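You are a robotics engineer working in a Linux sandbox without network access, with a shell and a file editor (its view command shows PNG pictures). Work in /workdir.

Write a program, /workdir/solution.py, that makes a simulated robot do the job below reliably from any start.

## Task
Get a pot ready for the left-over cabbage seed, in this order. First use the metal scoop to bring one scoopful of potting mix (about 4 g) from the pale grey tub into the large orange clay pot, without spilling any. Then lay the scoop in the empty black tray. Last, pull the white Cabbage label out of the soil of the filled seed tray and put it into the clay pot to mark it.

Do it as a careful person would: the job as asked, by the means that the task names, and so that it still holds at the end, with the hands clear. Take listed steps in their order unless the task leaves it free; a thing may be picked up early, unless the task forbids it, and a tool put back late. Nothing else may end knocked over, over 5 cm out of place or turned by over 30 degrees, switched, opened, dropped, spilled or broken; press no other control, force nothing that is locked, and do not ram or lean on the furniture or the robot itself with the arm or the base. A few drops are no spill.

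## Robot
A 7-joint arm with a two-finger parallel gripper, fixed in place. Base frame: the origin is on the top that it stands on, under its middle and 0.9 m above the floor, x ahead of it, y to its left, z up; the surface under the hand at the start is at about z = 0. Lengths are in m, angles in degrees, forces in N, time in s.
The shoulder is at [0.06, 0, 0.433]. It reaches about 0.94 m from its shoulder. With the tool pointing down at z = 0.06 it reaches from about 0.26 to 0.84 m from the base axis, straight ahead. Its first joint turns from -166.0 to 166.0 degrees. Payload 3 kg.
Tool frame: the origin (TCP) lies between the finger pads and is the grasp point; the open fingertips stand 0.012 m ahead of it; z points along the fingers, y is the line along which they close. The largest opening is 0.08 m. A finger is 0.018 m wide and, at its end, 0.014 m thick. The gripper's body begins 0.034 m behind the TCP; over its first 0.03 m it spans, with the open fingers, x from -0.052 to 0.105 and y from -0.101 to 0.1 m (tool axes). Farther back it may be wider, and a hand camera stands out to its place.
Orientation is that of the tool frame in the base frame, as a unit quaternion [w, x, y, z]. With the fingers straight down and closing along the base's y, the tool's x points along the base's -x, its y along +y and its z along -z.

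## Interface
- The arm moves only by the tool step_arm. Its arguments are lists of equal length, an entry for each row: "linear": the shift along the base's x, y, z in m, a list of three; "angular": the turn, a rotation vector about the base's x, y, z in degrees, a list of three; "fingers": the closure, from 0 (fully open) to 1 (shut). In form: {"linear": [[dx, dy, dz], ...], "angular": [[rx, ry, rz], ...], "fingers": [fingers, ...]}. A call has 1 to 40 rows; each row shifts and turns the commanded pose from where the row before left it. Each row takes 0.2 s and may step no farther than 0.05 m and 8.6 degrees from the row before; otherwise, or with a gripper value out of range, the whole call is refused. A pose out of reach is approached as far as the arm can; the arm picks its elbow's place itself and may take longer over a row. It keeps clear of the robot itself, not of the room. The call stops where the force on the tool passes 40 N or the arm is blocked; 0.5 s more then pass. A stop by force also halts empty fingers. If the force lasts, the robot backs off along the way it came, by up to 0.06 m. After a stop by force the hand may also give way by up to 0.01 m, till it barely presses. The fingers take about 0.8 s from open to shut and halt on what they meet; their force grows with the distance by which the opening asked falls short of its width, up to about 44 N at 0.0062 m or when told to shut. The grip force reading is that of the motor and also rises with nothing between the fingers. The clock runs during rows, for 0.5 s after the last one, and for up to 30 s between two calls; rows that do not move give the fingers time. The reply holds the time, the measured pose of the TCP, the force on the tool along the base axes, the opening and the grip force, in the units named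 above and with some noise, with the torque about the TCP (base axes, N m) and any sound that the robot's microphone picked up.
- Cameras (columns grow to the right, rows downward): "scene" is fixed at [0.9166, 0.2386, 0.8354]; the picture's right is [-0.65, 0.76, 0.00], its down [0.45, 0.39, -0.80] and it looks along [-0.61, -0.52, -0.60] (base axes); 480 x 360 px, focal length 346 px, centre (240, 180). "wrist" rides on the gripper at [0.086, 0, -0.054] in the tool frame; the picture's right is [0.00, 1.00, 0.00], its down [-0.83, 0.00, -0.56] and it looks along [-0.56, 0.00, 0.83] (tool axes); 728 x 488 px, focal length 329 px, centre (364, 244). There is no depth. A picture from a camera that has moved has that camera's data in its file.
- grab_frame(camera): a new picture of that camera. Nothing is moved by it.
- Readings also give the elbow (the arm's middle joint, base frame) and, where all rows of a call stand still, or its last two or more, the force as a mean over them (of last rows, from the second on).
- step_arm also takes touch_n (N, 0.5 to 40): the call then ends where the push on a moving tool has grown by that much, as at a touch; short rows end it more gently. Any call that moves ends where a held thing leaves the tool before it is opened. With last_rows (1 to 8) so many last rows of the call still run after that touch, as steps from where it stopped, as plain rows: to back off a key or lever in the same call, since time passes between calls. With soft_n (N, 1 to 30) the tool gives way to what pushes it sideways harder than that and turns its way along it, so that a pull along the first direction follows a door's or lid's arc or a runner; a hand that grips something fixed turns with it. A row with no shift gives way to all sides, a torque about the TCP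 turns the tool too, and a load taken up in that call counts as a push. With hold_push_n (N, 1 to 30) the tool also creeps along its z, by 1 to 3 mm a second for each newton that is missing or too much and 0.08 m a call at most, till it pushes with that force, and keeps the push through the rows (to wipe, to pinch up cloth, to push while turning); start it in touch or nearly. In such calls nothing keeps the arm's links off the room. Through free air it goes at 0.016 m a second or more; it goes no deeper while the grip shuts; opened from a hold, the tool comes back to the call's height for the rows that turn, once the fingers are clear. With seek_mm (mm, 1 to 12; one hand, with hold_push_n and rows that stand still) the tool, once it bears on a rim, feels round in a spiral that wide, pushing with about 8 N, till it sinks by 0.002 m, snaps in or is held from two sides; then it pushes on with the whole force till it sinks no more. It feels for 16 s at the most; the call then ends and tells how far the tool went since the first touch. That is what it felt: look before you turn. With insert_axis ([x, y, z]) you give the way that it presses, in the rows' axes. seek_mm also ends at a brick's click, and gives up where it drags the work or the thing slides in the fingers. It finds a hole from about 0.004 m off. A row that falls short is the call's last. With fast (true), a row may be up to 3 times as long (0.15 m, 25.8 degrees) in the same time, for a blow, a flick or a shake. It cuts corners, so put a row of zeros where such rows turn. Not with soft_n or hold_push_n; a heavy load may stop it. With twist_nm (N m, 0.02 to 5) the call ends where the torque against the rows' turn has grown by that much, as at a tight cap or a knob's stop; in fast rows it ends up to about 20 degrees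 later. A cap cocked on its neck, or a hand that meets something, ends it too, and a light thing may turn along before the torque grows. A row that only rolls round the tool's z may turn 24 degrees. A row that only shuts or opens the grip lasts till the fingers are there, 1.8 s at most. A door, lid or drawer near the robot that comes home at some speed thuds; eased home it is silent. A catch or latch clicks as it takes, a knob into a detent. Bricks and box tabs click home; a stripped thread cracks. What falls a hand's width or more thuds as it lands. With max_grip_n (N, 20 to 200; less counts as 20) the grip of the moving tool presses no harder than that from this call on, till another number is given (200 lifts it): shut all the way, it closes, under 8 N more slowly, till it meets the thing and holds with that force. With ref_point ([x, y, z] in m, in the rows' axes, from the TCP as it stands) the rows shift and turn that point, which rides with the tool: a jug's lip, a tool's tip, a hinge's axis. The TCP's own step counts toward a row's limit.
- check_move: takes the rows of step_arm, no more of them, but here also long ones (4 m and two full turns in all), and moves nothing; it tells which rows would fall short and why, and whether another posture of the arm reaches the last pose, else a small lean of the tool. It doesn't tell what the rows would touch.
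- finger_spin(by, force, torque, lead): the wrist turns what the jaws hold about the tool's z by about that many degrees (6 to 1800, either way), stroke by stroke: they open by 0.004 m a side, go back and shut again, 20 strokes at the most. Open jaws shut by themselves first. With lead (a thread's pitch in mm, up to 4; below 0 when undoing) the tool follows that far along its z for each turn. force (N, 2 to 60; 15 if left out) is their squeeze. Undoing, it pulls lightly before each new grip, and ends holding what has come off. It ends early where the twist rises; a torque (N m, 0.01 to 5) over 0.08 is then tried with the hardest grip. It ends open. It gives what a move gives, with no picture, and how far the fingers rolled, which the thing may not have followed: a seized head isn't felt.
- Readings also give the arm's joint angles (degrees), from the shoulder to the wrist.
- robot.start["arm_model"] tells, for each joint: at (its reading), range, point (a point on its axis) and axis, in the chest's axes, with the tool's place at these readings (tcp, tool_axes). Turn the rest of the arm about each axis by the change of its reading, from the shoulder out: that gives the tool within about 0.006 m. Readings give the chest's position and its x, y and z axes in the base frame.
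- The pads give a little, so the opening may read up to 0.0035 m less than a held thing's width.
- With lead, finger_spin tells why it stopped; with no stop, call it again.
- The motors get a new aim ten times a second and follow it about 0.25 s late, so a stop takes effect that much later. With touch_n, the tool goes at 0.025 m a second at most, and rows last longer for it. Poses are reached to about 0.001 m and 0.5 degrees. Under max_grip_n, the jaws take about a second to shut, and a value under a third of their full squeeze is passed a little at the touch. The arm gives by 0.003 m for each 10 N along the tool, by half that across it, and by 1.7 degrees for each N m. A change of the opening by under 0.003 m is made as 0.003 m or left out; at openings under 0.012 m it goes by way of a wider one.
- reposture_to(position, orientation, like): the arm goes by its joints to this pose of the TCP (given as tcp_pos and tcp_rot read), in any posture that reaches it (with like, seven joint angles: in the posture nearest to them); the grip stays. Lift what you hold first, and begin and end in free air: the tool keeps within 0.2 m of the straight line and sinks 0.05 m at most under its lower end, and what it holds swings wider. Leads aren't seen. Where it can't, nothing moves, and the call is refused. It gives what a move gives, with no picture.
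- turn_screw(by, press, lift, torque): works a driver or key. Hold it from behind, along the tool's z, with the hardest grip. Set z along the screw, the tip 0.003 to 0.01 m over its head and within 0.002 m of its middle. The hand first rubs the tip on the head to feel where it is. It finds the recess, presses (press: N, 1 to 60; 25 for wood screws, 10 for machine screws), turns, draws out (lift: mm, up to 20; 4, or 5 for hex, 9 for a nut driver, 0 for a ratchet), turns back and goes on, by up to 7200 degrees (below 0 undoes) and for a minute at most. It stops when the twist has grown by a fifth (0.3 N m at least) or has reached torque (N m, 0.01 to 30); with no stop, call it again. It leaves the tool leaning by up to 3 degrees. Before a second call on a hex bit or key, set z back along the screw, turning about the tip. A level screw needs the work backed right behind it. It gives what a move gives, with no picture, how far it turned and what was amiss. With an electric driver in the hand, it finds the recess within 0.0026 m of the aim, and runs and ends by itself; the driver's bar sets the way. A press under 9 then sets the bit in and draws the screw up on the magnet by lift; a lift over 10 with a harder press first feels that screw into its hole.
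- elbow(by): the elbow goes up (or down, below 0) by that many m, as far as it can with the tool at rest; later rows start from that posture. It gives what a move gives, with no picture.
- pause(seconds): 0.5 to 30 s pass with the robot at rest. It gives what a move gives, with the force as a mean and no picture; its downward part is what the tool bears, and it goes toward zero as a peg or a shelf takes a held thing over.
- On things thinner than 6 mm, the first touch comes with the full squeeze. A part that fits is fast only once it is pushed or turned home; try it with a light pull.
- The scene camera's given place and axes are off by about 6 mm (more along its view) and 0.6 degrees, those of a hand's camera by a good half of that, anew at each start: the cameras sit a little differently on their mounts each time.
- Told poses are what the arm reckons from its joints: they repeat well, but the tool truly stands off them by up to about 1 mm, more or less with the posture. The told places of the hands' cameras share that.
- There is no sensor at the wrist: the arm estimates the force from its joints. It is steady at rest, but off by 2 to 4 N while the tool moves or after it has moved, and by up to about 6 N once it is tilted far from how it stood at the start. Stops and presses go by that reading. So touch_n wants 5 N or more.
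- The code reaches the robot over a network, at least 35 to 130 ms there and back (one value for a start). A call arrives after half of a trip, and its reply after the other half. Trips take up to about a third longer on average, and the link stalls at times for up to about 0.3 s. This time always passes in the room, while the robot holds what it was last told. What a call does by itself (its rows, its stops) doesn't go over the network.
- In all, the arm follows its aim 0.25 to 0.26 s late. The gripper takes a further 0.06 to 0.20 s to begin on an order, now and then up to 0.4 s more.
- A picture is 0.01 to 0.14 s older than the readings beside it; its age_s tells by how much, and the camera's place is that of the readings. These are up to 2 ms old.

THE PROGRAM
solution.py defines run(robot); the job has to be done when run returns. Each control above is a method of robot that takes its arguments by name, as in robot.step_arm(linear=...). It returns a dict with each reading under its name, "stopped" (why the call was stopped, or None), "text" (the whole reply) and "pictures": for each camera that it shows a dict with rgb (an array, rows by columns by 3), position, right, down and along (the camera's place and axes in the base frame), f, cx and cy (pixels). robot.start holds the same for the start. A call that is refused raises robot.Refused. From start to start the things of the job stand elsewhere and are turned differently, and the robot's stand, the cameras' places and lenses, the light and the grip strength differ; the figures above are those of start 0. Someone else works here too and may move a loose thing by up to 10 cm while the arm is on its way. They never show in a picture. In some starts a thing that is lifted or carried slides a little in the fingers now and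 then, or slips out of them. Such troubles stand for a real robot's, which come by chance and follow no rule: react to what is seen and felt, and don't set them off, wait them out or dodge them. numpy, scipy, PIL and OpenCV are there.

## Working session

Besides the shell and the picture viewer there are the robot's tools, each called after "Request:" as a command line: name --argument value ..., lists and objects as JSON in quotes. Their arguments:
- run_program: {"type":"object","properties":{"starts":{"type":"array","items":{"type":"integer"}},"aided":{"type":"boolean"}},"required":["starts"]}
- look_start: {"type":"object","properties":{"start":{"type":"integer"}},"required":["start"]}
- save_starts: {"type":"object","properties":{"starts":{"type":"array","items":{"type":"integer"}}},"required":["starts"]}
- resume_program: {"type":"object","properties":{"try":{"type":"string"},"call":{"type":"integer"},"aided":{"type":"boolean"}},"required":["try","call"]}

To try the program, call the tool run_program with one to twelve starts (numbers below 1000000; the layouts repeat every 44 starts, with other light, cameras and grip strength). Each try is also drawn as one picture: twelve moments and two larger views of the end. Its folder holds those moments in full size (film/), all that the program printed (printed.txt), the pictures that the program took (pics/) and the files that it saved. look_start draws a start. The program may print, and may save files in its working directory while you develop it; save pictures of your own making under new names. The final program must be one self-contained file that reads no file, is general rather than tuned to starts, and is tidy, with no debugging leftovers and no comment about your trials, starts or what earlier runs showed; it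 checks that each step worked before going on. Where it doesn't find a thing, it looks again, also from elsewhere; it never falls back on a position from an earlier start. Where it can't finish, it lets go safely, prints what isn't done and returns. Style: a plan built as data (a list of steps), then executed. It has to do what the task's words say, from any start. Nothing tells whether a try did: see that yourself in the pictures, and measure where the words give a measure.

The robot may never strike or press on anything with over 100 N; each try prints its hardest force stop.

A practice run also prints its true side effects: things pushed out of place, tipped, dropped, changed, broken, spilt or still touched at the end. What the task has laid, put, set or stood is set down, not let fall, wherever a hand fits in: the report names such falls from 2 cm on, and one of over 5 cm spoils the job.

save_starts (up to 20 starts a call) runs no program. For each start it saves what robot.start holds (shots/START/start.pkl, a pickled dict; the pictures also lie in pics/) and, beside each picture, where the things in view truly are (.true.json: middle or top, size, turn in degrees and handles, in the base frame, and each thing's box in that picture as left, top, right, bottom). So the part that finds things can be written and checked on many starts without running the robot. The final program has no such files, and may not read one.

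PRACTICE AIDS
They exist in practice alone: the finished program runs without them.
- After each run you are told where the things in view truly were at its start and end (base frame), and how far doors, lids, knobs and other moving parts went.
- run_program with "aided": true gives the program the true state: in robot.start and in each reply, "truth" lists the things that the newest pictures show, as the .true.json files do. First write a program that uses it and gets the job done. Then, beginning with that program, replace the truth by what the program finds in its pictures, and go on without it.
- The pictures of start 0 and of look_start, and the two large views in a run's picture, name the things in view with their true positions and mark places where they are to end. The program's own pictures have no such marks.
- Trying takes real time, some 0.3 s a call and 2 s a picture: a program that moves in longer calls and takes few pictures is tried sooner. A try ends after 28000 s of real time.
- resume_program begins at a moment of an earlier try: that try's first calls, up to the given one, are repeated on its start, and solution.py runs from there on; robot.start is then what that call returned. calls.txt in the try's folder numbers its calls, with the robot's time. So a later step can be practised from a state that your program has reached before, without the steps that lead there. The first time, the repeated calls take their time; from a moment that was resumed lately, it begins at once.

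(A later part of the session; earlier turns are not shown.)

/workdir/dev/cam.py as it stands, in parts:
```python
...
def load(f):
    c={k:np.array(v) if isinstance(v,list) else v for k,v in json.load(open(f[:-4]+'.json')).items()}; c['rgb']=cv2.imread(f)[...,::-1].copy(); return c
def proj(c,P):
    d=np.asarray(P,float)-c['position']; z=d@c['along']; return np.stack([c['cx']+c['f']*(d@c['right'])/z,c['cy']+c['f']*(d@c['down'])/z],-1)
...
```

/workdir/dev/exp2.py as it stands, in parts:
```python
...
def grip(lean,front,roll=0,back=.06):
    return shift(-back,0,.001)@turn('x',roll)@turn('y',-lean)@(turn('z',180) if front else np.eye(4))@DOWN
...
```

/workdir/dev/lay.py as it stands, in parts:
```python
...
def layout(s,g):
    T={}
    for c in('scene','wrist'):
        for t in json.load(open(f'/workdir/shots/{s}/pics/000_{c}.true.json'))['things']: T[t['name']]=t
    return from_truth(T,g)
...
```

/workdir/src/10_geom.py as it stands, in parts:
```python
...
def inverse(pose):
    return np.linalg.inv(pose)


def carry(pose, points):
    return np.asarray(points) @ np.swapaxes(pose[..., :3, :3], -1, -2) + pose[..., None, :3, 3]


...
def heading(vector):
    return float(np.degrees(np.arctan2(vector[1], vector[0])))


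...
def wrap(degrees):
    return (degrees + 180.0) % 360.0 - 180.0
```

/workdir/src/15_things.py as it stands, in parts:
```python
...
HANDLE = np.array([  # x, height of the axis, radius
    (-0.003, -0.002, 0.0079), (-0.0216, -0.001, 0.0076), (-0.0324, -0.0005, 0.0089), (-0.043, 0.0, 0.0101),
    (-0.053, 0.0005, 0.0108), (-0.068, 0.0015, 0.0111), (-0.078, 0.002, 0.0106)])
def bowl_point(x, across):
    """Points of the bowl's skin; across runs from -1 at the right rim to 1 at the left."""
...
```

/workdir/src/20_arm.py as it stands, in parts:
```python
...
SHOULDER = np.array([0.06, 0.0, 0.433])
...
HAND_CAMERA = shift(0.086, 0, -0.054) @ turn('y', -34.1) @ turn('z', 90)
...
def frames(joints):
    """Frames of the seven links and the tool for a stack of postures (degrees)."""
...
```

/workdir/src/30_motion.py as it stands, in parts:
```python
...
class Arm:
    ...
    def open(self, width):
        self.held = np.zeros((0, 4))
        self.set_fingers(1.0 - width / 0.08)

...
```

```bash
cd /workdir && cat dev/exp2.py dev/run4.py dev/mock.py dev/lay.py dev/cam.py dev/ba.py dev/mont.py; ls runs/013_start27 runs/013_start27/pics; cat runs/013_start27/printed.txt
```

```text
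import pickle,time
def from_truth(T):
    T={t['name']:t for t in T}
    fl=T['spare flat'];tray=placed([*fl['centre'][:2],0],fl['yaw'])
    sc=T['potting scoop']
    return dict(tub=np.r_[T['potting mix tub']['centre'][:2],0],pot=np.r_[T['clay plant pot']['centre'][:2],0],tray=tray,
      **{'seed tray':tray@placed([-.165,.612,0],9)},label=tray@placed([.062,.695,.14],9),
      scoop=placed([*sc['centre'][:2],0],sc['yaw']+180)@shift(-.021,-.0014)@SCOOP_REST)
class A(Arm):
    def note(s,l):
        print('t',l['time_s'],l['tcp_pos'],l['joint angles'],'F',l['ft_force'],'w',l['gripper_width'],l['stopped'] or '',l.get('sound',''));return Arm.note(s,l)
    def reposture(s,*a):print('REPOSTURE');return Arm.reposture(s,*a)
    def shot(s,cam='wrist',tag=''):
        r=s.robot.grab_frame(camera=cam);print('SHOT',tag)
        for t in r.get('truth',[]):
            if any(k in t['name'] for k in s.watch):print('     ',t['name'],t['centre'],t['yaw'],t['tilt'],t['foot_top_z'])
        return r
    watch=()
def grip(lean,front,roll=0,back=.06):
    return shift(-back,0,.001)@turn('x',roll)@turn('y',-lean)@(turn('z',180) if front else np.eye(4))@DOWN
def lip(c,yaw,x,z,p,roll=0): return placed(c+unit(yaw)*x+[0,0,z],yaw,p)@shift(-.13,0,.0175)@turn('x',roll)
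def hold(g):return np.c_[carry(inverse(g),SCOOP_BALLS[:,:3]),SCOOP_BALLS[:,3]]
def dig(z): return [(0,.16,62),(0,.06,62),(0.004,z,60),(.04,z+.002,43),(.046,.04,34),(.05,.06,27),(.05,.08,19),(.052,.1,9),(.04,.125,-5),(.03,.16,-15)]
def run(robot):
    a=A(robot);a.watch=('mix',);sc=from_truth(robot.start['truth']);g=grip(57,1,back=.05)
    T=(sc['scoop']@g)[None]
    assert a.approach([shift(z=.15)@T,T],sc,60,opening=.045) is not None
    a.fingers=.4;a.move([T[0]@shift(z=-.04),T[0]],.02);a.set_fingers(1.);a.held=hold(g);a.shot()
    a.move([shift(z=.15)@T[0]]);a.shot()
    h=heading(sc['pot']-SHOULDER);Y=[h+y1 for y1 in range(-90,91,15)]
    K=lambda k,y:lip(sc['tub'],y,*k)@g
    keys=[np.array([K(k,y) for y in Y]) for k in [(0,.22,30)]+dig(.02)+[(.03,.2,-35),(.03,.16,-15),(.0,.14,30),(0,.09,85)]]
    i=a.approach(keys,sc,8);y=Y[i];print(y)
    for z in(.02,.03,.012):
        D=[K(k,y) for k in dig(z)];a.move(D[:2]);a.move(D[2:4],.006,2);a.shot();a.move(D[4:],.008,2.5);a.shot()
        a.move([K((.03,.2,-35),y)],.02,3);a.shot()
        if z==.012:break
        a.move([K((.03,.16,-15),y),K((0.01,.135,20),y),K((0,.1,50),y)],.02,5);a.shot()
        for p in(65,80):a.move([K((0,.09,p),y)],.02,5);a.shot()
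    a.shot('scene')
import pickle,json,sys,numpy as np,runpy,time
from scipy.spatial.transform import Rotation
class Mock:
    class Refused(Exception):pass
    def __init__(s,start,g):
        s.g=g;s.start=pickle.load(open(f'/workdir/shots/{start}/start.pkl','rb'));T={}
        for c in('scene','wrist'):
            for t in json.load(open(f'/workdir/shots/{start}/pics/000_{c}.true.json'))['things']: T[t['name']]=t
        s.start['truth']=list(T.values());s.J=np.array(s.start['joint angles'],float);s.w=.08;s.t=0;s.trace=[]
    def reply(s):
        P=s.g['frames'](s.J[None])[0,7];x,y,z,w=Rotation.from_matrix(P[:3,:3]).as_quat()
        return {'stopped':None,'text':'','time_s':round(s.t,1),'tcp_pos':P[:3,3].round(4).tolist(),'tcp_rot':[w,x,y,z],'joint angles':s.J.round(1).tolist(),'ft_force':[0,0,0],'mean force':[0,0,0],'gripper_width':s.w,'finger_force':0,'pictures':{}}
    def step_arm(s,linear,angular,fingers,**k):
        assert 1<=len(linear)<=40
        P=s.g['frames'](s.J[None])[0,7]
        for l,a in zip(linear,angular):
            m=3 if k.get('fast') else 1
            assert np.linalg.norm(l)<=.05*m and np.linalg.norm(a)<=8.6*m
            P=P.copy();P[:3,3]+=l;P[:3,:3]=Rotation.from_rotvec(a,degrees=True).as_matrix()@P[:3,:3]
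            J,m=s.g['follow'](s.J[None],P[None],4);s.J=J[0];s.t+=.2;s.trace.append(s.J)
            if m[0]>.002:print('MOCK short',m);break
        s.w=max(.0215,.08*(1-fingers[-1]));s.t+=.5;return s.reply()
    def reposture_to(s,position,orientation,like):s.J=np.array(like);s.t+=3;s.trace.append(s.J);return s.reply()
    def check_move(s,**k):return {}
    def pause(s,seconds):s.t+=seconds;return s.reply()
    def grab_frame(s,camera):return {'pictures':{camera:s.start['pictures'][camera]}}
if __name__=='__main__':
    g=runpy.run_path('/workdir/solution.py')
    for st in sys.argv[1:]:
        t=time.time();g['run'](Mock(int(st),g));print('cpu',time.time()-t)
import json,pickle,numpy as np,glob,os
def lib(upto='99'):
    g={}
    for f in sorted(glob.glob('/workdir/src/*.py')):
        if os.path.basename(f)[:2]<=upto: exec(compile(open(f).read(),f,'exec'),g)
    return g
def layout(s,g):
    T={}
    for c in('scene','wrist'):
        for t in json.load(open(f'/workdir/shots/{s}/pics/000_{c}.true.json'))['things']: T[t['name']]=t
    return from_truth(T,g)
def from_truth(T,g):
    placed,shift=g['placed'],g['shift']
    fl=T['spare flat'];tray=placed([*fl['centre'][:2],0],fl['yaw'])
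    sc=T['potting scoop']
    return dict(tub=np.r_[T['potting mix tub']['centre'][:2],0],pot=np.r_[T['clay plant pot']['centre'][:2],0],tray=tray,
      **{'seed tray':tray@placed([-.165,.612,0],9)},label=tray@placed([.062,.695,.14],9),
      scoop=placed([*sc['centre'][:2],0],sc['yaw']+180)@shift(-.021,-.0025)@g['SCOOP_REST'])
import json,cv2,numpy as np
def load(f):
    c={k:np.array(v) if isinstance(v,list) else v for k,v in json.load(open(f[:-4]+'.json')).items()}; c['rgb']=cv2.imread(f)[...,::-1].copy(); return c
def proj(c,P):
    d=np.asarray(P,float)-c['position']; z=d@c['along']; return np.stack([c['cx']+c['f']*(d@c['right'])/z,c['cy']+c['f']*(d@c['down'])/z],-1)
def ray(c,u,v): return c['along']+c['right']*(u-c['cx'])/c['f']+c['down']*(v-c['cy'])/c['f']
def hit(c,u,v,z): r=ray(c,u,v); return c['position']+r*(z-c['position'][2])/r[2]
def tri(obs):
    A=np.zeros((3,3));b=np.zeros(3)
    for c,u,v in obs:
        r=ray(c,u,v);r/=np.linalg.norm(r);M=np.eye(3)-np.outer(r,r);A+=M;b+=M@c['position']
    p=np.linalg.solve(A,b); return p,[np.round(proj(c,p)-[u,v],1) for c,u,v in obs]
def crop(c,x0,y0,w,h,s,grid=20):
    im=cv2.resize(c['rgb'][y0:y0+h,x0:x0+w,::-1],None,fx=s,fy=s,interpolation=cv2.INTER_CUBIC)
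    if grid:
        for x in range((x0//grid+1)*grid,x0+w,grid): cv2.line(im,(int((x-x0+.5)*s),0),(int((x-x0+.5)*s),6),(0,255,255));cv2.putText(im,str(x),(int((x-x0)*s)-10,18),0,.35,(0,255,255))
        for y in range((y0//grid+1)*grid,y0+h,grid): cv2.line(im,(0,int((y-y0+.5)*s)),(6,int((y-y0+.5)*s)),(0,255,255));cv2.putText(im,str(y),(8,int((y-y0)*s)+5),0,.35,(0,255,255))
    return im
def ortho(c,z,x0,x1,y0,y1,res):
    X,Y=np.meshgrid(np.arange(x0,x1,res),np.arange(y1,y0,-res));P=np.stack([X,Y,X*0+z],-1)
    uv=proj(c,P)-.5;uv[((P-c['position'])@c['along'])<.02]=-99
    return cv2.remap(c['rgb'][...,::-1].copy(),uv[...,0].astype('f4'),uv[...,1].astype('f4'),cv2.INTER_LINEAR)
from cam import *
from scipy.spatial.transform import Rotation as Rot
from scipy.optimize import least_squares
def axes(c):
    A=np.stack([c['right'],c['down'],c['along']],1);U,_,V=np.linalg.svd(A);return U@V
def corrected(c,x):
    A=axes(c);B=A@Rot.from_rotvec(x[3:6]).as_matrix();d=dict(c);d['position']=c['position']+A@x[:3];d['right'],d['down'],d['along']=B.T;return d
def feats(c):
    g=cv2.cvtColor(c['rgb'],cv2.COLOR_RGB2GRAY);m=np.full(g.shape,255,np.uint8);m[325:,:260]=0;m[325:,460:]=0
    k,d=cv2.SIFT_create(2500,contrastThreshold=.02).detectAndCompute(g,m);return np.array([p.pt for p in k]),d
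def gaps(a,b,pa,pb):
    def R(c,p):
        r=np.stack([(p[:,0]-c['cx']+.5)/c['f'],(p[:,1]-c['cy']+.5)/c['f'],np.ones(len(p))],1)@axes(c).T;return r/np.linalg.norm(r,axis=1)[:,None]
    ra,rb=R(a,pa),R(b,pb);t=b['position']-a['position'];n=np.cross(ra,rb);nn=np.linalg.norm(n,axis=1)
    sa=(np.cross(t,rb)*n).sum(1)/nn**2;sb=(np.cross(t,ra)*n).sum(1)/nn**2
    e=(n@t)/np.sqrt((np.cross(t,ra)**2).sum(1)+(np.cross(t,rb)**2).sum(1))*a['f']
    return e,sa,sb
def calib(cs,verbose=True):
    F=[feats(c) for c in cs];M=[]
    for i in range(len(cs)):
        for j in range(i):
            m=[p for p,q in cv2.BFMatcher().knnMatch(F[i][1],F[j][1],k=2) if p.distance<.72*q.distance]
            if len(m)<12: continue
            pa=F[i][0][[p.queryIdx for p in m]];pb=F[j][0][[p.trainIdx for p in m]]
            e,sa,sb=gaps(cs[i],cs[j],pa,pb);ok=(abs(e)<20)&(sa>.1)&(sb>.1)&(sa<2.5)
            if ok.sum()>=12: M.append((i,j,pa[ok],pb[ok]))
    def res(x):
        C=[corrected(c,x) for c in cs]
        return np.concatenate([gaps(C[i],C[j],pa,pb)[0]*min(1,(30/len(pa))**.5) for i,j,pa,pb in M]+[x[:3]/.0035,x[3:]/.006])
    x=least_squares(res,np.zeros(6),loss='soft_l1',f_scale=.5,x_scale=.003).x
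    if verbose:
        C=[corrected(c,x) for c in cs]
        for i,j,pa,pb in M:
            e=gaps(C[i],C[j],pa,pb)[0];print(i,j,len(pa),'before %.2f after med %.2f mad %.2f'%(np.median(abs(gaps(cs[i],cs[j],pa,pb)[0])),np.median(e),np.median(abs(e-np.median(e)))))
    print('mm',np.round(x[:3]*1e3,2),'deg',np.round(np.degrees(x[3:]),2));return x
import sys,cv2,numpy as np
out,cols,sc=sys.argv[1],int(sys.argv[2]),float(sys.argv[3])
ims=[]
for f in sys.argv[4:]:
    im=cv2.imread(f); im=cv2.resize(im,None,fx=sc,fy=sc,interpolation=cv2.INTER_AREA if sc<1 else cv2.INTER_CUBIC)
    p=f.split('/'); cv2.putText(im,(p[1][-10:] if len(p)>2 else '')+' '+p[-1][:-4],(4,14),0,.45,(0,255,255),1); ims.append(im)
h=max(i.shape[0] for i in ims);w=max(i.shape[1] for i in ims)
ims=[np.pad(i,((0,h-i.shape[0]),(0,w-i.shape[1]),(0,0))) for i in ims]
while len(ims)%cols: ims.append(ims[0]*0)
cv2.imwrite(out,np.vstack([np.hstack(ims[i:i+cols]) for i in range(0,len(ims),cols)]))
runs/013_start27:
calls.txt
film
film.png
pics
printed.txt
solution.py

runs/013_start27/pics:
000_scene.json
000_scene.png
000_wrist.json
000_wrist.png
006_wrist.json
006_wrist.png
008_wrist.json
008_wrist.png
016_wrist.json
016_wrist.png
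019_wrist.json
019_wrist.png
021_wrist.json
021_wrist.png
024_wrist.json
024_wrist.png
026_wrist.json
026_wrist.png
028_wrist.json
028_wrist.png
032_wrist.json
032_wrist.png
035_wrist.json
035_wrist.png
037_wrist.json
037_wrist.png
040_wrist.json
040_wrist.png
042_wrist.json
042_wrist.png
044_wrist.json
044_wrist.png
048_wrist.json
048_wrist.png
051_wrist.json
051_wrist.png
053_wrist.json
053_wrist.png
054_scene.json
054_scene.png
t 5.5 [0.2934, -0.035, 0.1756] [-48.8, 7.4, 8.4, 167.9, 66.8, 58.5, -7.6] F [-2.6, 1.3, 3.1] w 0.0799  
t 7.9 [0.2929, -0.0358, 0.0256] [-52.9, 45.5, 11.1, 149.7, 74.7, 45.2, -26.8] F [-2.7, 1.4, 3.5] w 0.0481  
t 9.0 [0.2925, -0.0357, 0.0255] [-52.9, 45.5, 11.1, 149.8, 74.7, 45.2, -26.8] F [-2.4, 2.0, 3.1] w 0.0215  
SHOT 
      potting mix tub [0.37, -0.4, 0.056] -90.0 0 [0.0, 0.112]
t 10.5 [0.2931, -0.0345, 0.1751] [-53.8, 7.5, 13.4, 167.9, 66.1, 57.7, -6.8] F [-2.3, 1.7, 0.4] w 0.0215  
SHOT 
      potting mix tub [0.37, -0.4, 0.056] -90.0 0 [0.0, 0.112]
t 17.0 [0.4133, -0.261, 0.3272] [-50.1, -11.1, 20.1, 149.6, -36.0, 40.3, -76.1] F [0.6, 0.6, -3.1] w 0.0215  
-106.81344735066838
t 19.1 [0.3897, -0.334, 0.2268] [-47.8, 8.9, 1.8, 142.1, 7.8, 31.3, -125.7] F [-2.4, 1.4, 0.2] w 0.0215  
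t 23.0 [0.3931, -0.3243, 0.1585] [-21.9, 20.1, -21.9, 145.2, -28.2, 11.3, -87.8] F [0.0, -0.1, -0.6] w 0.0215  
SHOT 
      potting mix tub [0.366, -0.41, 0.056] -90.0 0 [0.0, 0.112]
t 28.7 [0.4129, -0.258, 0.1309] [41.3, 54.6, -49.6, 137.7, -51.6, 38.5, -24.0] F [0.1, -0.2, -5.2] w 0.0215  
SHOT 
      potting mix tub [0.369, -0.403, 0.056] -89.0 0 [0.0, 0.112]
t 30.7 [0.4073, -0.2776, 0.1122] [42.0, 70.6, -44.6, 128.4, -47.8, 52.9, -19.4] F [-1.1, -0.1, -4.0] w 0.0215  
SHOT 
      potting mix tub [0.369, -0.403, 0.056] -89.0 0 [0.0, 0.112]
t 34.9 [0.399, -0.3027, 0.2499] [10.9, 3.7, -51.3, 148.0, -8.1, 27.0, -105.8] F [-0.8, -0.1, -1.6] w 0.0215  
SHOT 
      potting mix tub [0.369, -0.403, 0.056] -89.0 0 [0.0, 0.112]
t 36.5 [0.3875, -0.3428, 0.2608] [0.0, 8.5, -47.4, 138.6, 20.2, 41.5, -136.6] F [0.0, 1.1, -1.6] w 0.0215  
SHOT 
      potting mix tub [0.369, -0.403, 0.056] -89.0 0 [0.0, 0.112]
t 37.7 [0.373, -0.3871, 0.2707] [-13.3, 18.2, -44.7, 124.6, 33.9, 63.9, -152.7] F [-2.6, 0.1, 0.9] w 0.0215  
SHOT 
      potting mix tub [0.369, -0.403, 0.056] -89.0 0 [0.0, 0.112]
t 39.7 [0.3899, -0.3353, 0.2272] [-2.1, 12.6, -42.4, 140.8, 22.6, 34.1, -136.4] F [0.0, 0.5, -0.9] w 0.0215  
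t 43.3 [0.3935, -0.3238, 0.1695] [10.9, 26.3, -45.0, 146.1, 24.4, 12.0, -127.1] F [-0.7, -0.1, -0.7] w 0.0215  
SHOT 
      potting mix tub [0.369, -0.403, 0.056] -89.0 0 [0.0, 0.112]
t 48.9 [0.4132, -0.2578, 0.1311] [68.1, 89.1, -55.6, 140.6, 25.3, 27.7, -77.9] F [-0.3, -1.0, -4.1] w 0.0215  
SHOT 
      potting mix tub [0.369, -0.403, 0.056] -89.0 0 [0.0, 0.112]
t 50.9 [0.4071, -0.2772, 0.112] [66.6, 98.6, -52.2, 131.6, 1.9, 39.4, -53.1] F [-1.4, 1.0, -3.4] w 0.0215  
SHOT 
      potting mix tub [0.369, -0.403, 0.056] -89.0 0 [0.0, 0.112]
t 55.0 [0.3992, -0.3026, 0.2506] [28.3, 6.0, -67.8, 148.2, -2.1, 26.7, -110.7] F [-0.3, 0.9, -1.4] w 0.0215  
SHOT 
      potting mix tub [0.369, -0.403, 0.056] -89.0 0 [0.0, 0.112]
t 56.4 [0.3869, -0.3436, 0.2601] [9.7, 10.8, -57.0, 138.4, 23.8, 42.3, -138.7] F [-1.3, 0.9, -0.1] w 0.0215  
SHOT 
      potting mix tub [0.369, -0.403, 0.056] -89.0 0 [0.0, 0.112]
t 57.8 [0.3745, -0.3871, 0.27] [-7.1, 20.7, -51.1, 124.2, 36.5, 65.2, -154.3] F [-2.7, 0.2, 0.4] w 0.0215  
SHOT 
      potting mix tub [0.369, -0.403, 0.056] -89.0 0 [0.0, 0.112]
t 59.6 [0.3895, -0.3355, 0.2286] [7.5, 15.1, -51.9, 140.3, 29.2, 36.1, -141.3] F [-2.3, 1.0, -0.4] w 0.0215  
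t 64.0 [0.393, -0.3236, 0.1504] [13.2, 32.4, -44.2, 143.7, 40.2, 12.3, -138.3] F [-0.5, 1.2, -1.1] w 0.0215  
SHOT 
      potting mix tub [0.366, -0.411, 0.056] -89.0 0 [0.0, 0.112]
t 69.7 [0.4138, -0.2575, 0.1308] [69.1, 90.7, -55.5, 140.2, 28.2, 28.6, -79.6] F [-0.3, 0.1, -4.6] w 0.0215  
SHOT 
      potting mix tub [0.367, -0.406, 0.056] -89.0 0 [0.0, 0.112]
t 71.7 [0.4065, -0.2765, 0.1117] [67.0, 98.6, -52.1, 131.9, 2.2, 38.9, -53.3] F [0.1, -1.1, -3.8] w 0.0215  
SHOT 
      potting mix tub [0.367, -0.406, 0.056] -89.0 0 [0.0, 0.112]
SHOT 
      potting mix tub [0.367, -0.406, 0.056] -89.0 0 [0.0, 0.112]
```

```bash
cd /workdir && R=runs/013_start27/pics && python dev/mont.py pics/m.png 3 0.7 $R/008_wrist.png $R/016_wrist.png $R/019_wrist.png $R/021_wrist.png $R/024_wrist.png $R/026_wrist.png $R/028_wrist.png $R/032_wrist.png $R/035_wrist.png && python dev/mont.py pics/m2.png 3 0.7 $R/037_wrist.png $R/040_wrist.png $R/042_wrist.png $R/044_wrist.png $R/048_wrist.png $R/051_wrist.png $R/053_wrist.png $R/054_scene.png
```

```text
(no output)
```

View /workdir/pics/m.png

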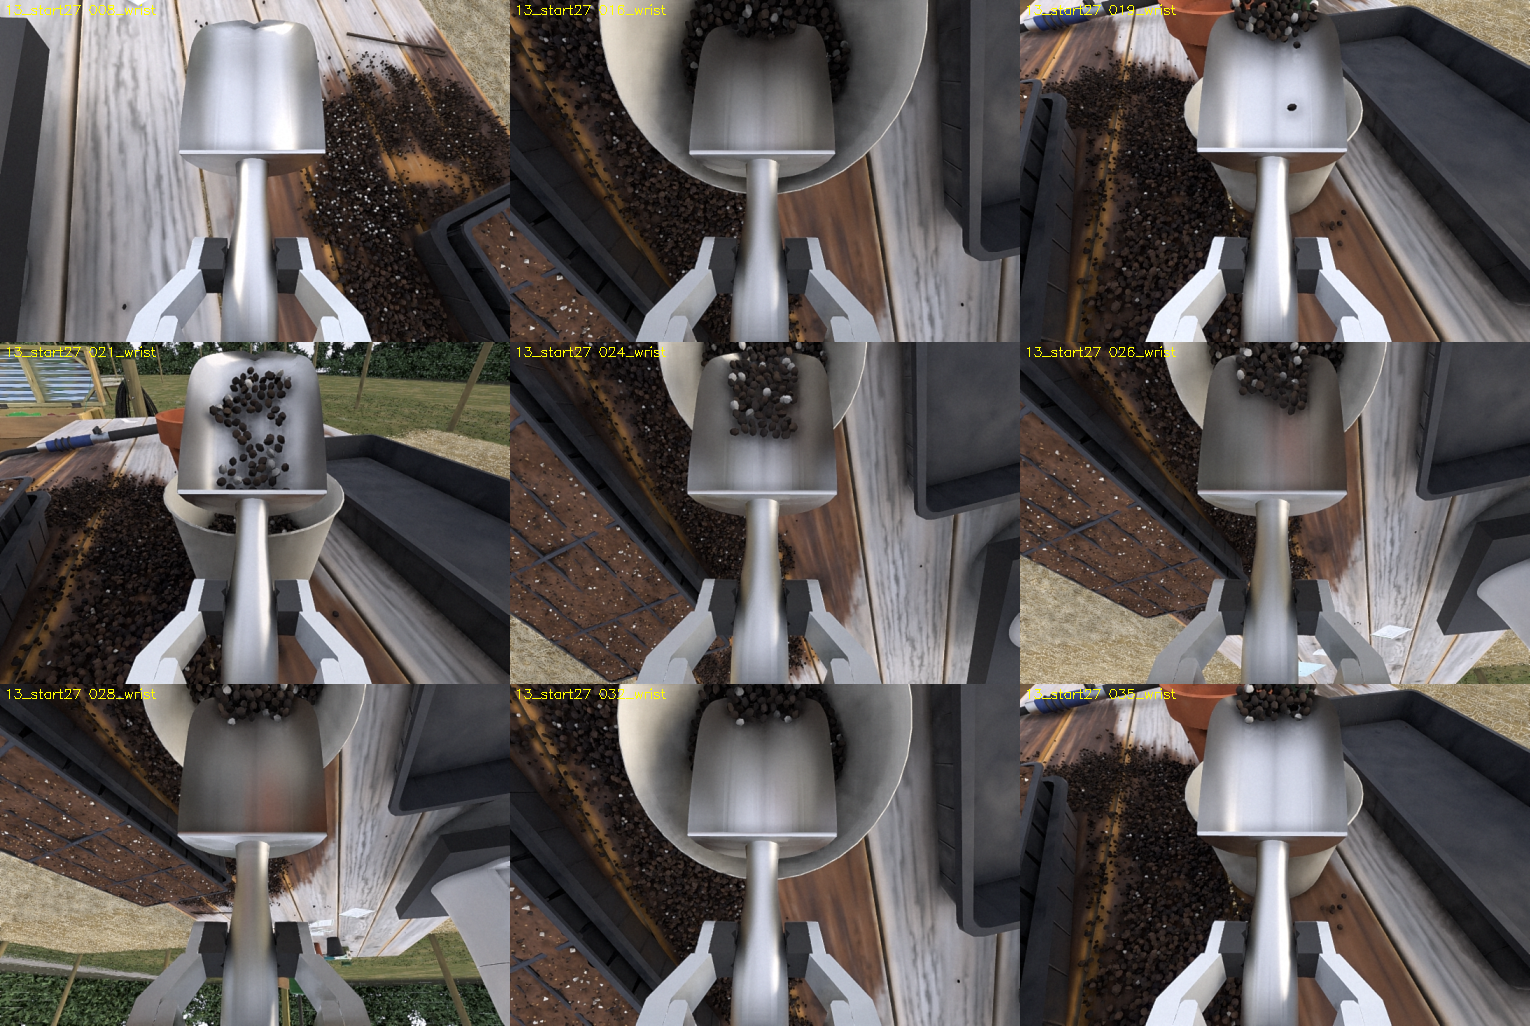

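View /workdir/pics/m2.png

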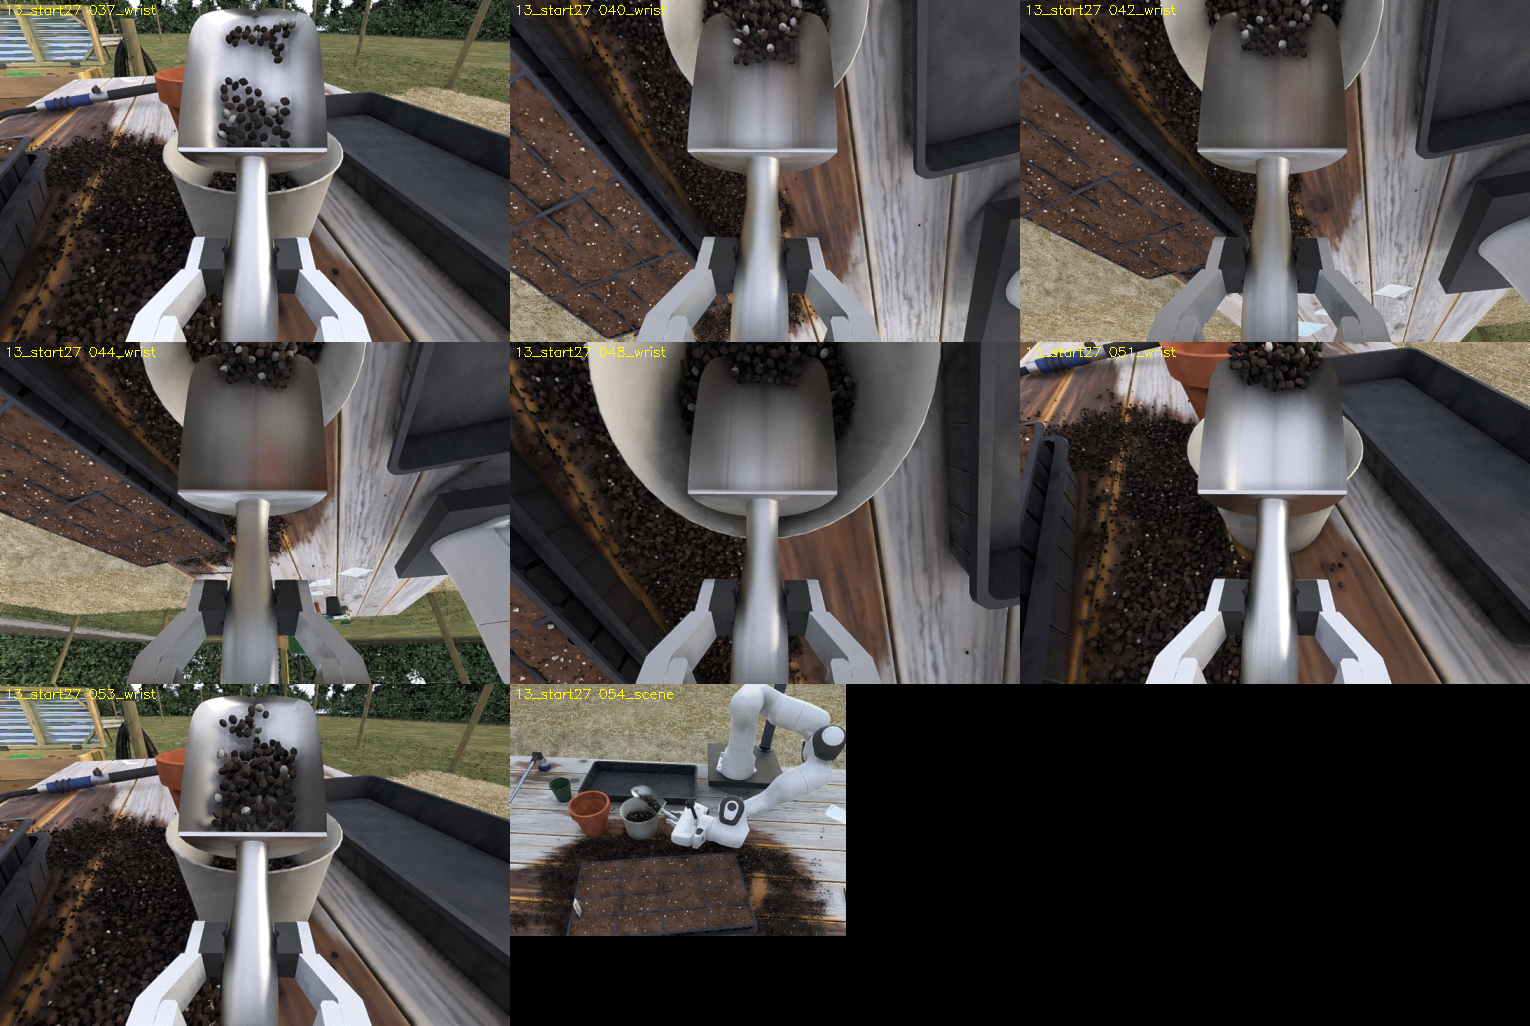

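```bash
cd /workdir/dev && cat > t1.py <<'E'
from cam import *; from lay import *
g=lib('30');globals().update(g)
exec(open('exp2.py').read())
c=load('../runs/013_start27/pics/008_wrist.png');print({k:v for k,v in c.items() if k!='rgb'})
J=np.array([[-53.8, 7.5, 13.4, 167.9, 66.1, 57.7, -6.8]]);T=frames(J)[0,7];C=T@HAND_CAMERA;print(C.round(4))
S=T@inverse(grip(57,1,back=.05))
im=cv2.resize(c['rgb'][...,::-1],None,fx=2,fy=2,interpolation=cv2.INTER_CUBIC)
xs=np.linspace(0,.13,60)
pts=[bowl_point(xs,s) for s in(-1,1,0)]+[bowl_point(0*xs,np.linspace(-1,1,60))]+[np.c_[HANDLE[:,0],s*HANDLE[:,2],HANDLE[:,1]] for s in(-1,1)]
for p in np.vstack(pts):
    u=proj(c,carry(S,p[None])[0])*2;cv2.circle(im,(int(u[0]),int(u[1])),1,(0,0,255),-1)
cv2.imwrite('../pics/m.png',im[:,300:1150])
names={}
for s in range(32):
    L=layout(s,g);st=pickle.load(open(f'../shots/{s}/start.pkl','rb'));h=heading(np.array(st['tcp_pos'])-SHOULDER)
    f=lambda p:'%4d %.2f'%(wrap(heading(p-SHOULDER)),np.linalg.norm((p-SHOULDER)[:2]))
    print(s,'hand',f(np.array(st['tcp_pos'])),st['tcp_pos'][2],'|scoop',f(L['scoop'][:3,3]),'%4d'%wrap(heading(L['scoop'][:3,0])-heading(L['scoop'][:3,3]-SHOULDER)),'|tub',f(L['tub']),'|pot',f(L['pot']),'|tray',f(L['tray'][:3,3]),'|label',f(L['label'][:3,3]),'f',st['pictures']['wrist']['f'])
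    for cc in('scene','wrist'):
        for t in json.load(open(f'../shots/{s}/pics/000_{cc}.true.json'))['things']:names.setdefault(t['name'],[]).append(t['size'])
for k,v in names.items():print(k,len(v),np.min(v,0),np.max(v,0))
E
python t1.py
```

```text
{'position': array([ 0.2753, -0.0276,  0.2756]), 'right': array([ 0.9571, -0.2205,  0.1879]), 'down': array([-0.1363, -0.9149, -0.3799]), 'along': array([ 0.2558,  0.338 , -0.9058]), 'f': 329.3, 'cx': 364.0, 'cy': 244.0, 'age_s': 0.053}
[[ 0.9573 -0.1359  0.255   0.2751]
 [-0.2199 -0.9152  0.3378 -0.029 ]
 [ 0.1874 -0.3795 -0.906   0.2749]
 [ 0.      0.      0.      1.    ]]
0 hand  -51 0.38 0.396 |scoop    5 0.26  -83 |tub  -41 0.45 |pot  -67 0.84 |tray  -86 0.45 |label  -35 0.89 f 329.3
1 hand   70 0.52 0.4024 |scoop   51 0.22  -10 |tub   23 0.57 |pot   15 0.87 |tray   -6 0.54 |label   46 0.88 f 329.3
2 hand   65 0.45 0.3799 |scoop   41 0.38  100 |tub   18 0.61 |pot   18 0.82 |tray   -6 0.54 |label   46 0.88 f 329.3
3 hand   12 0.47 0.3543 |scoop   43 0.34  150 |tub   20 0.57 |pot   19 0.80 |tray   -6 0.54 |label   46 0.88 f 329.3
4 hand  -20 0.40 0.4404 |scoop   46 0.36   13 |tub   31 0.52 |pot   23 0.89 |tray   -1 0.49 |label   51 0.88 f 329.3
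5 hand   62 0.41 0.4516 |scoop   47 0.37  -57 |tub   20 0.52 |pot   18 0.84 |tray   -6 0.54 |label   46 0.88 f 329.3
6 hand   76 0.44 0.4286 |scoop   41 0.38   98 |tub   24 0.56 |pot   20 0.88 |tray   -6 0.54 |label   46 0.88 f 329.3
7 hand   49 0.49 0.4595 |scoop   54 0.21 -118 |tub   25 0.57 |pot   16 0.84 |tray   -6 0.54 |label   46 0.88 f 329.3
8 hand  -32 0.43 0.3758 |scoop   15 0.17  -65 |tub  -38 0.43 |pot  -64 0.75 |tray  -86 0.45 |label  -35 0.89 f 329.3
9 hand    0 0.43 0.3783 |scoop  -14 0.18  -97 |tub   12 0.56 |pot   17 0.84 |tray  -11 0.55 |label   44 0.84 f 329.3
10 hand  -48 0.44 0.4364 |scoop   -3 0.25 -158 |tub  -31 0.50 |pot  -33 0.82 |tray  -61 0.53 |label   -1 0.79 f 329.3
11 hand    1 0.40 0.3711 |scoop  -29 0.21 -131 |tub  -36 0.61 |pot  -38 0.81 |tray  -59 0.63 |label   -5 0.86 f 329.3
12 hand  -53 0.41 0.3546 |scoop  -41 0.24  155 |tub  -25 0.54 |pot  -30 0.87 |tray  -53 0.67 |label   -5 0.93 f 329.3
13 hand  -33 0.41 0.3713 |scoop   21 0.31  168 |tub   -7 0.54 |pot  -20 0.78 |tray  -45 0.46 |label    8 0.87 f 329.3
14 hand   16 0.45 0.3853 |scoop  -21 0.17   84 |tub  -27 0.56 |pot  -33 0.88 |tray  -55 0.57 |label   -1 0.86 f 329.3
15 hand  -97 0.56 0.4095 |scoop   17 0.25  -53 |tub  -52 0.55 |pot  -65 0.82 |tray  -86 0.45 |label  -35 0.89 f 329.3
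16 hand  -13 0.39 0.4205 |scoop  -25 0.31   70 |tub  -58 0.49 |pot  -70 0.69 |tray  -92 0.50 |label  -39 0.88 f 329.3
17 hand  -11 0.37 0.43 |scoop   26 0.26  168 |tub   20 0.58 |pot   11 0.81 |tray  -11 0.55 |label   44 0.84 f 329.3
18 hand  -20 0.44 0.3743 |scoop   17 0.22 -104 |tub   19 0.56 |pot   13 0.88 |tray  -11 0.55 |label   44 0.84 f 329.3
19 hand    8 0.37 0.4025 |scoop   -2 0.20  -79 |tub   20 0.59 |pot   13 0.89 |tray  -10 0.60 |label   41 0.88 f 329.3
20 hand   56 0.49 0.3666 |scoop   47 0.31  -98 |tub   22 0.52 |pot   17 0.78 |tray   -6 0.54 |label   46 0.88 f 329.3
21 hand  -73 0.48 0.396 |scoop   -1 0.14  -77 |tub  -59 0.56 |pot  -70 0.74 |tray  -92 0.50 |label  -39 0.88 f 329.3
22 hand  -10 0.35 0.4474 |scoop   65 0.29   89 |tub   31 0.49 |pot   20 0.87 |tray   -6 0.49 |label   48 0.84 f 329.3
23 hand   -7 0.35 0.375 |scoop   36 0.38   49 |tub   20 0.57 |pot   14 0.89 |tray   -6 0.54 |label   46 0.88 f 329.3
24 hand  -29 0.43 0.352 |scoop  -40 0.15   91 |tub  -36 0.61 |pot  -34 0.82 |tray  -59 0.63 |label   -5 0.86 f 329.3
25 hand   13 0.43 0.3969 |scoop  -30 0.46   87 |tub  -30 0.65 |pot  -34 0.88 |tray  -59 0.63 |label   -5 0.86 f 329.3
26 hand   25 0.43 0.388 |scoop    0 0.36 -179 |tub  -17 0.55 |pot  -27 0.88 |tray  -50 0.51 |label    3 0.86 f 329.3
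27 hand  -69 0.50 0.4542 |scoop    3 0.25   73 |tub  -52 0.51 |pot  -61 0.68 |tray  -86 0.45 |label  -35 0.89 f 329.3
28 hand   51 0.36 0.3579 |scoop   37 0.33 -119 |tub   20 0.50 |pot   16 0.84 |tray  -12 0.50 |label   46 0.80 f 329.3
29 hand   47 0.44 0.46 |scoop   56 0.33  -74 |tub   20 0.58 |pot   14 0.88 |tray   -6 0.54 |label   46 0.88 f 329.3
30 hand   23 0.45 0.4222 |scoop   38 0.35   20 |tub   20 0.55 |pot   15 0.88 |tray   -6 0.54 |label   46 0.88 f 329.3
31 hand   -3 0.49 0.4366 |scoop   15 0.23  -60 |tub  -33 0.59 |pot  -35 0.84 |tray  -59 0.63 |label   -5 0.86 f 329.3
potting scoop 64 [0.219 0.075 0.041] [0.219 0.075 0.041]
potting mix tub 64 [0.156 0.152 0.112] [0.156 0.152 0.112]
clay plant pot 64 [0.155 0.151 0.14 ] [0.155 0.151 0.14 ]
spare flat 64 [0.54  0.275 0.057] [0.54  0.275 0.057]
cabbage label 58 [0.1   0.024 0.002] [0.1   0.024 0.002]
cabbage cell insert 20 [0.524 0.261 0.078] [0.524 0.261 0.078]
cabbage seed tray 16 [0.54  0.275 0.057] [0.54  0.275 0.057]
```

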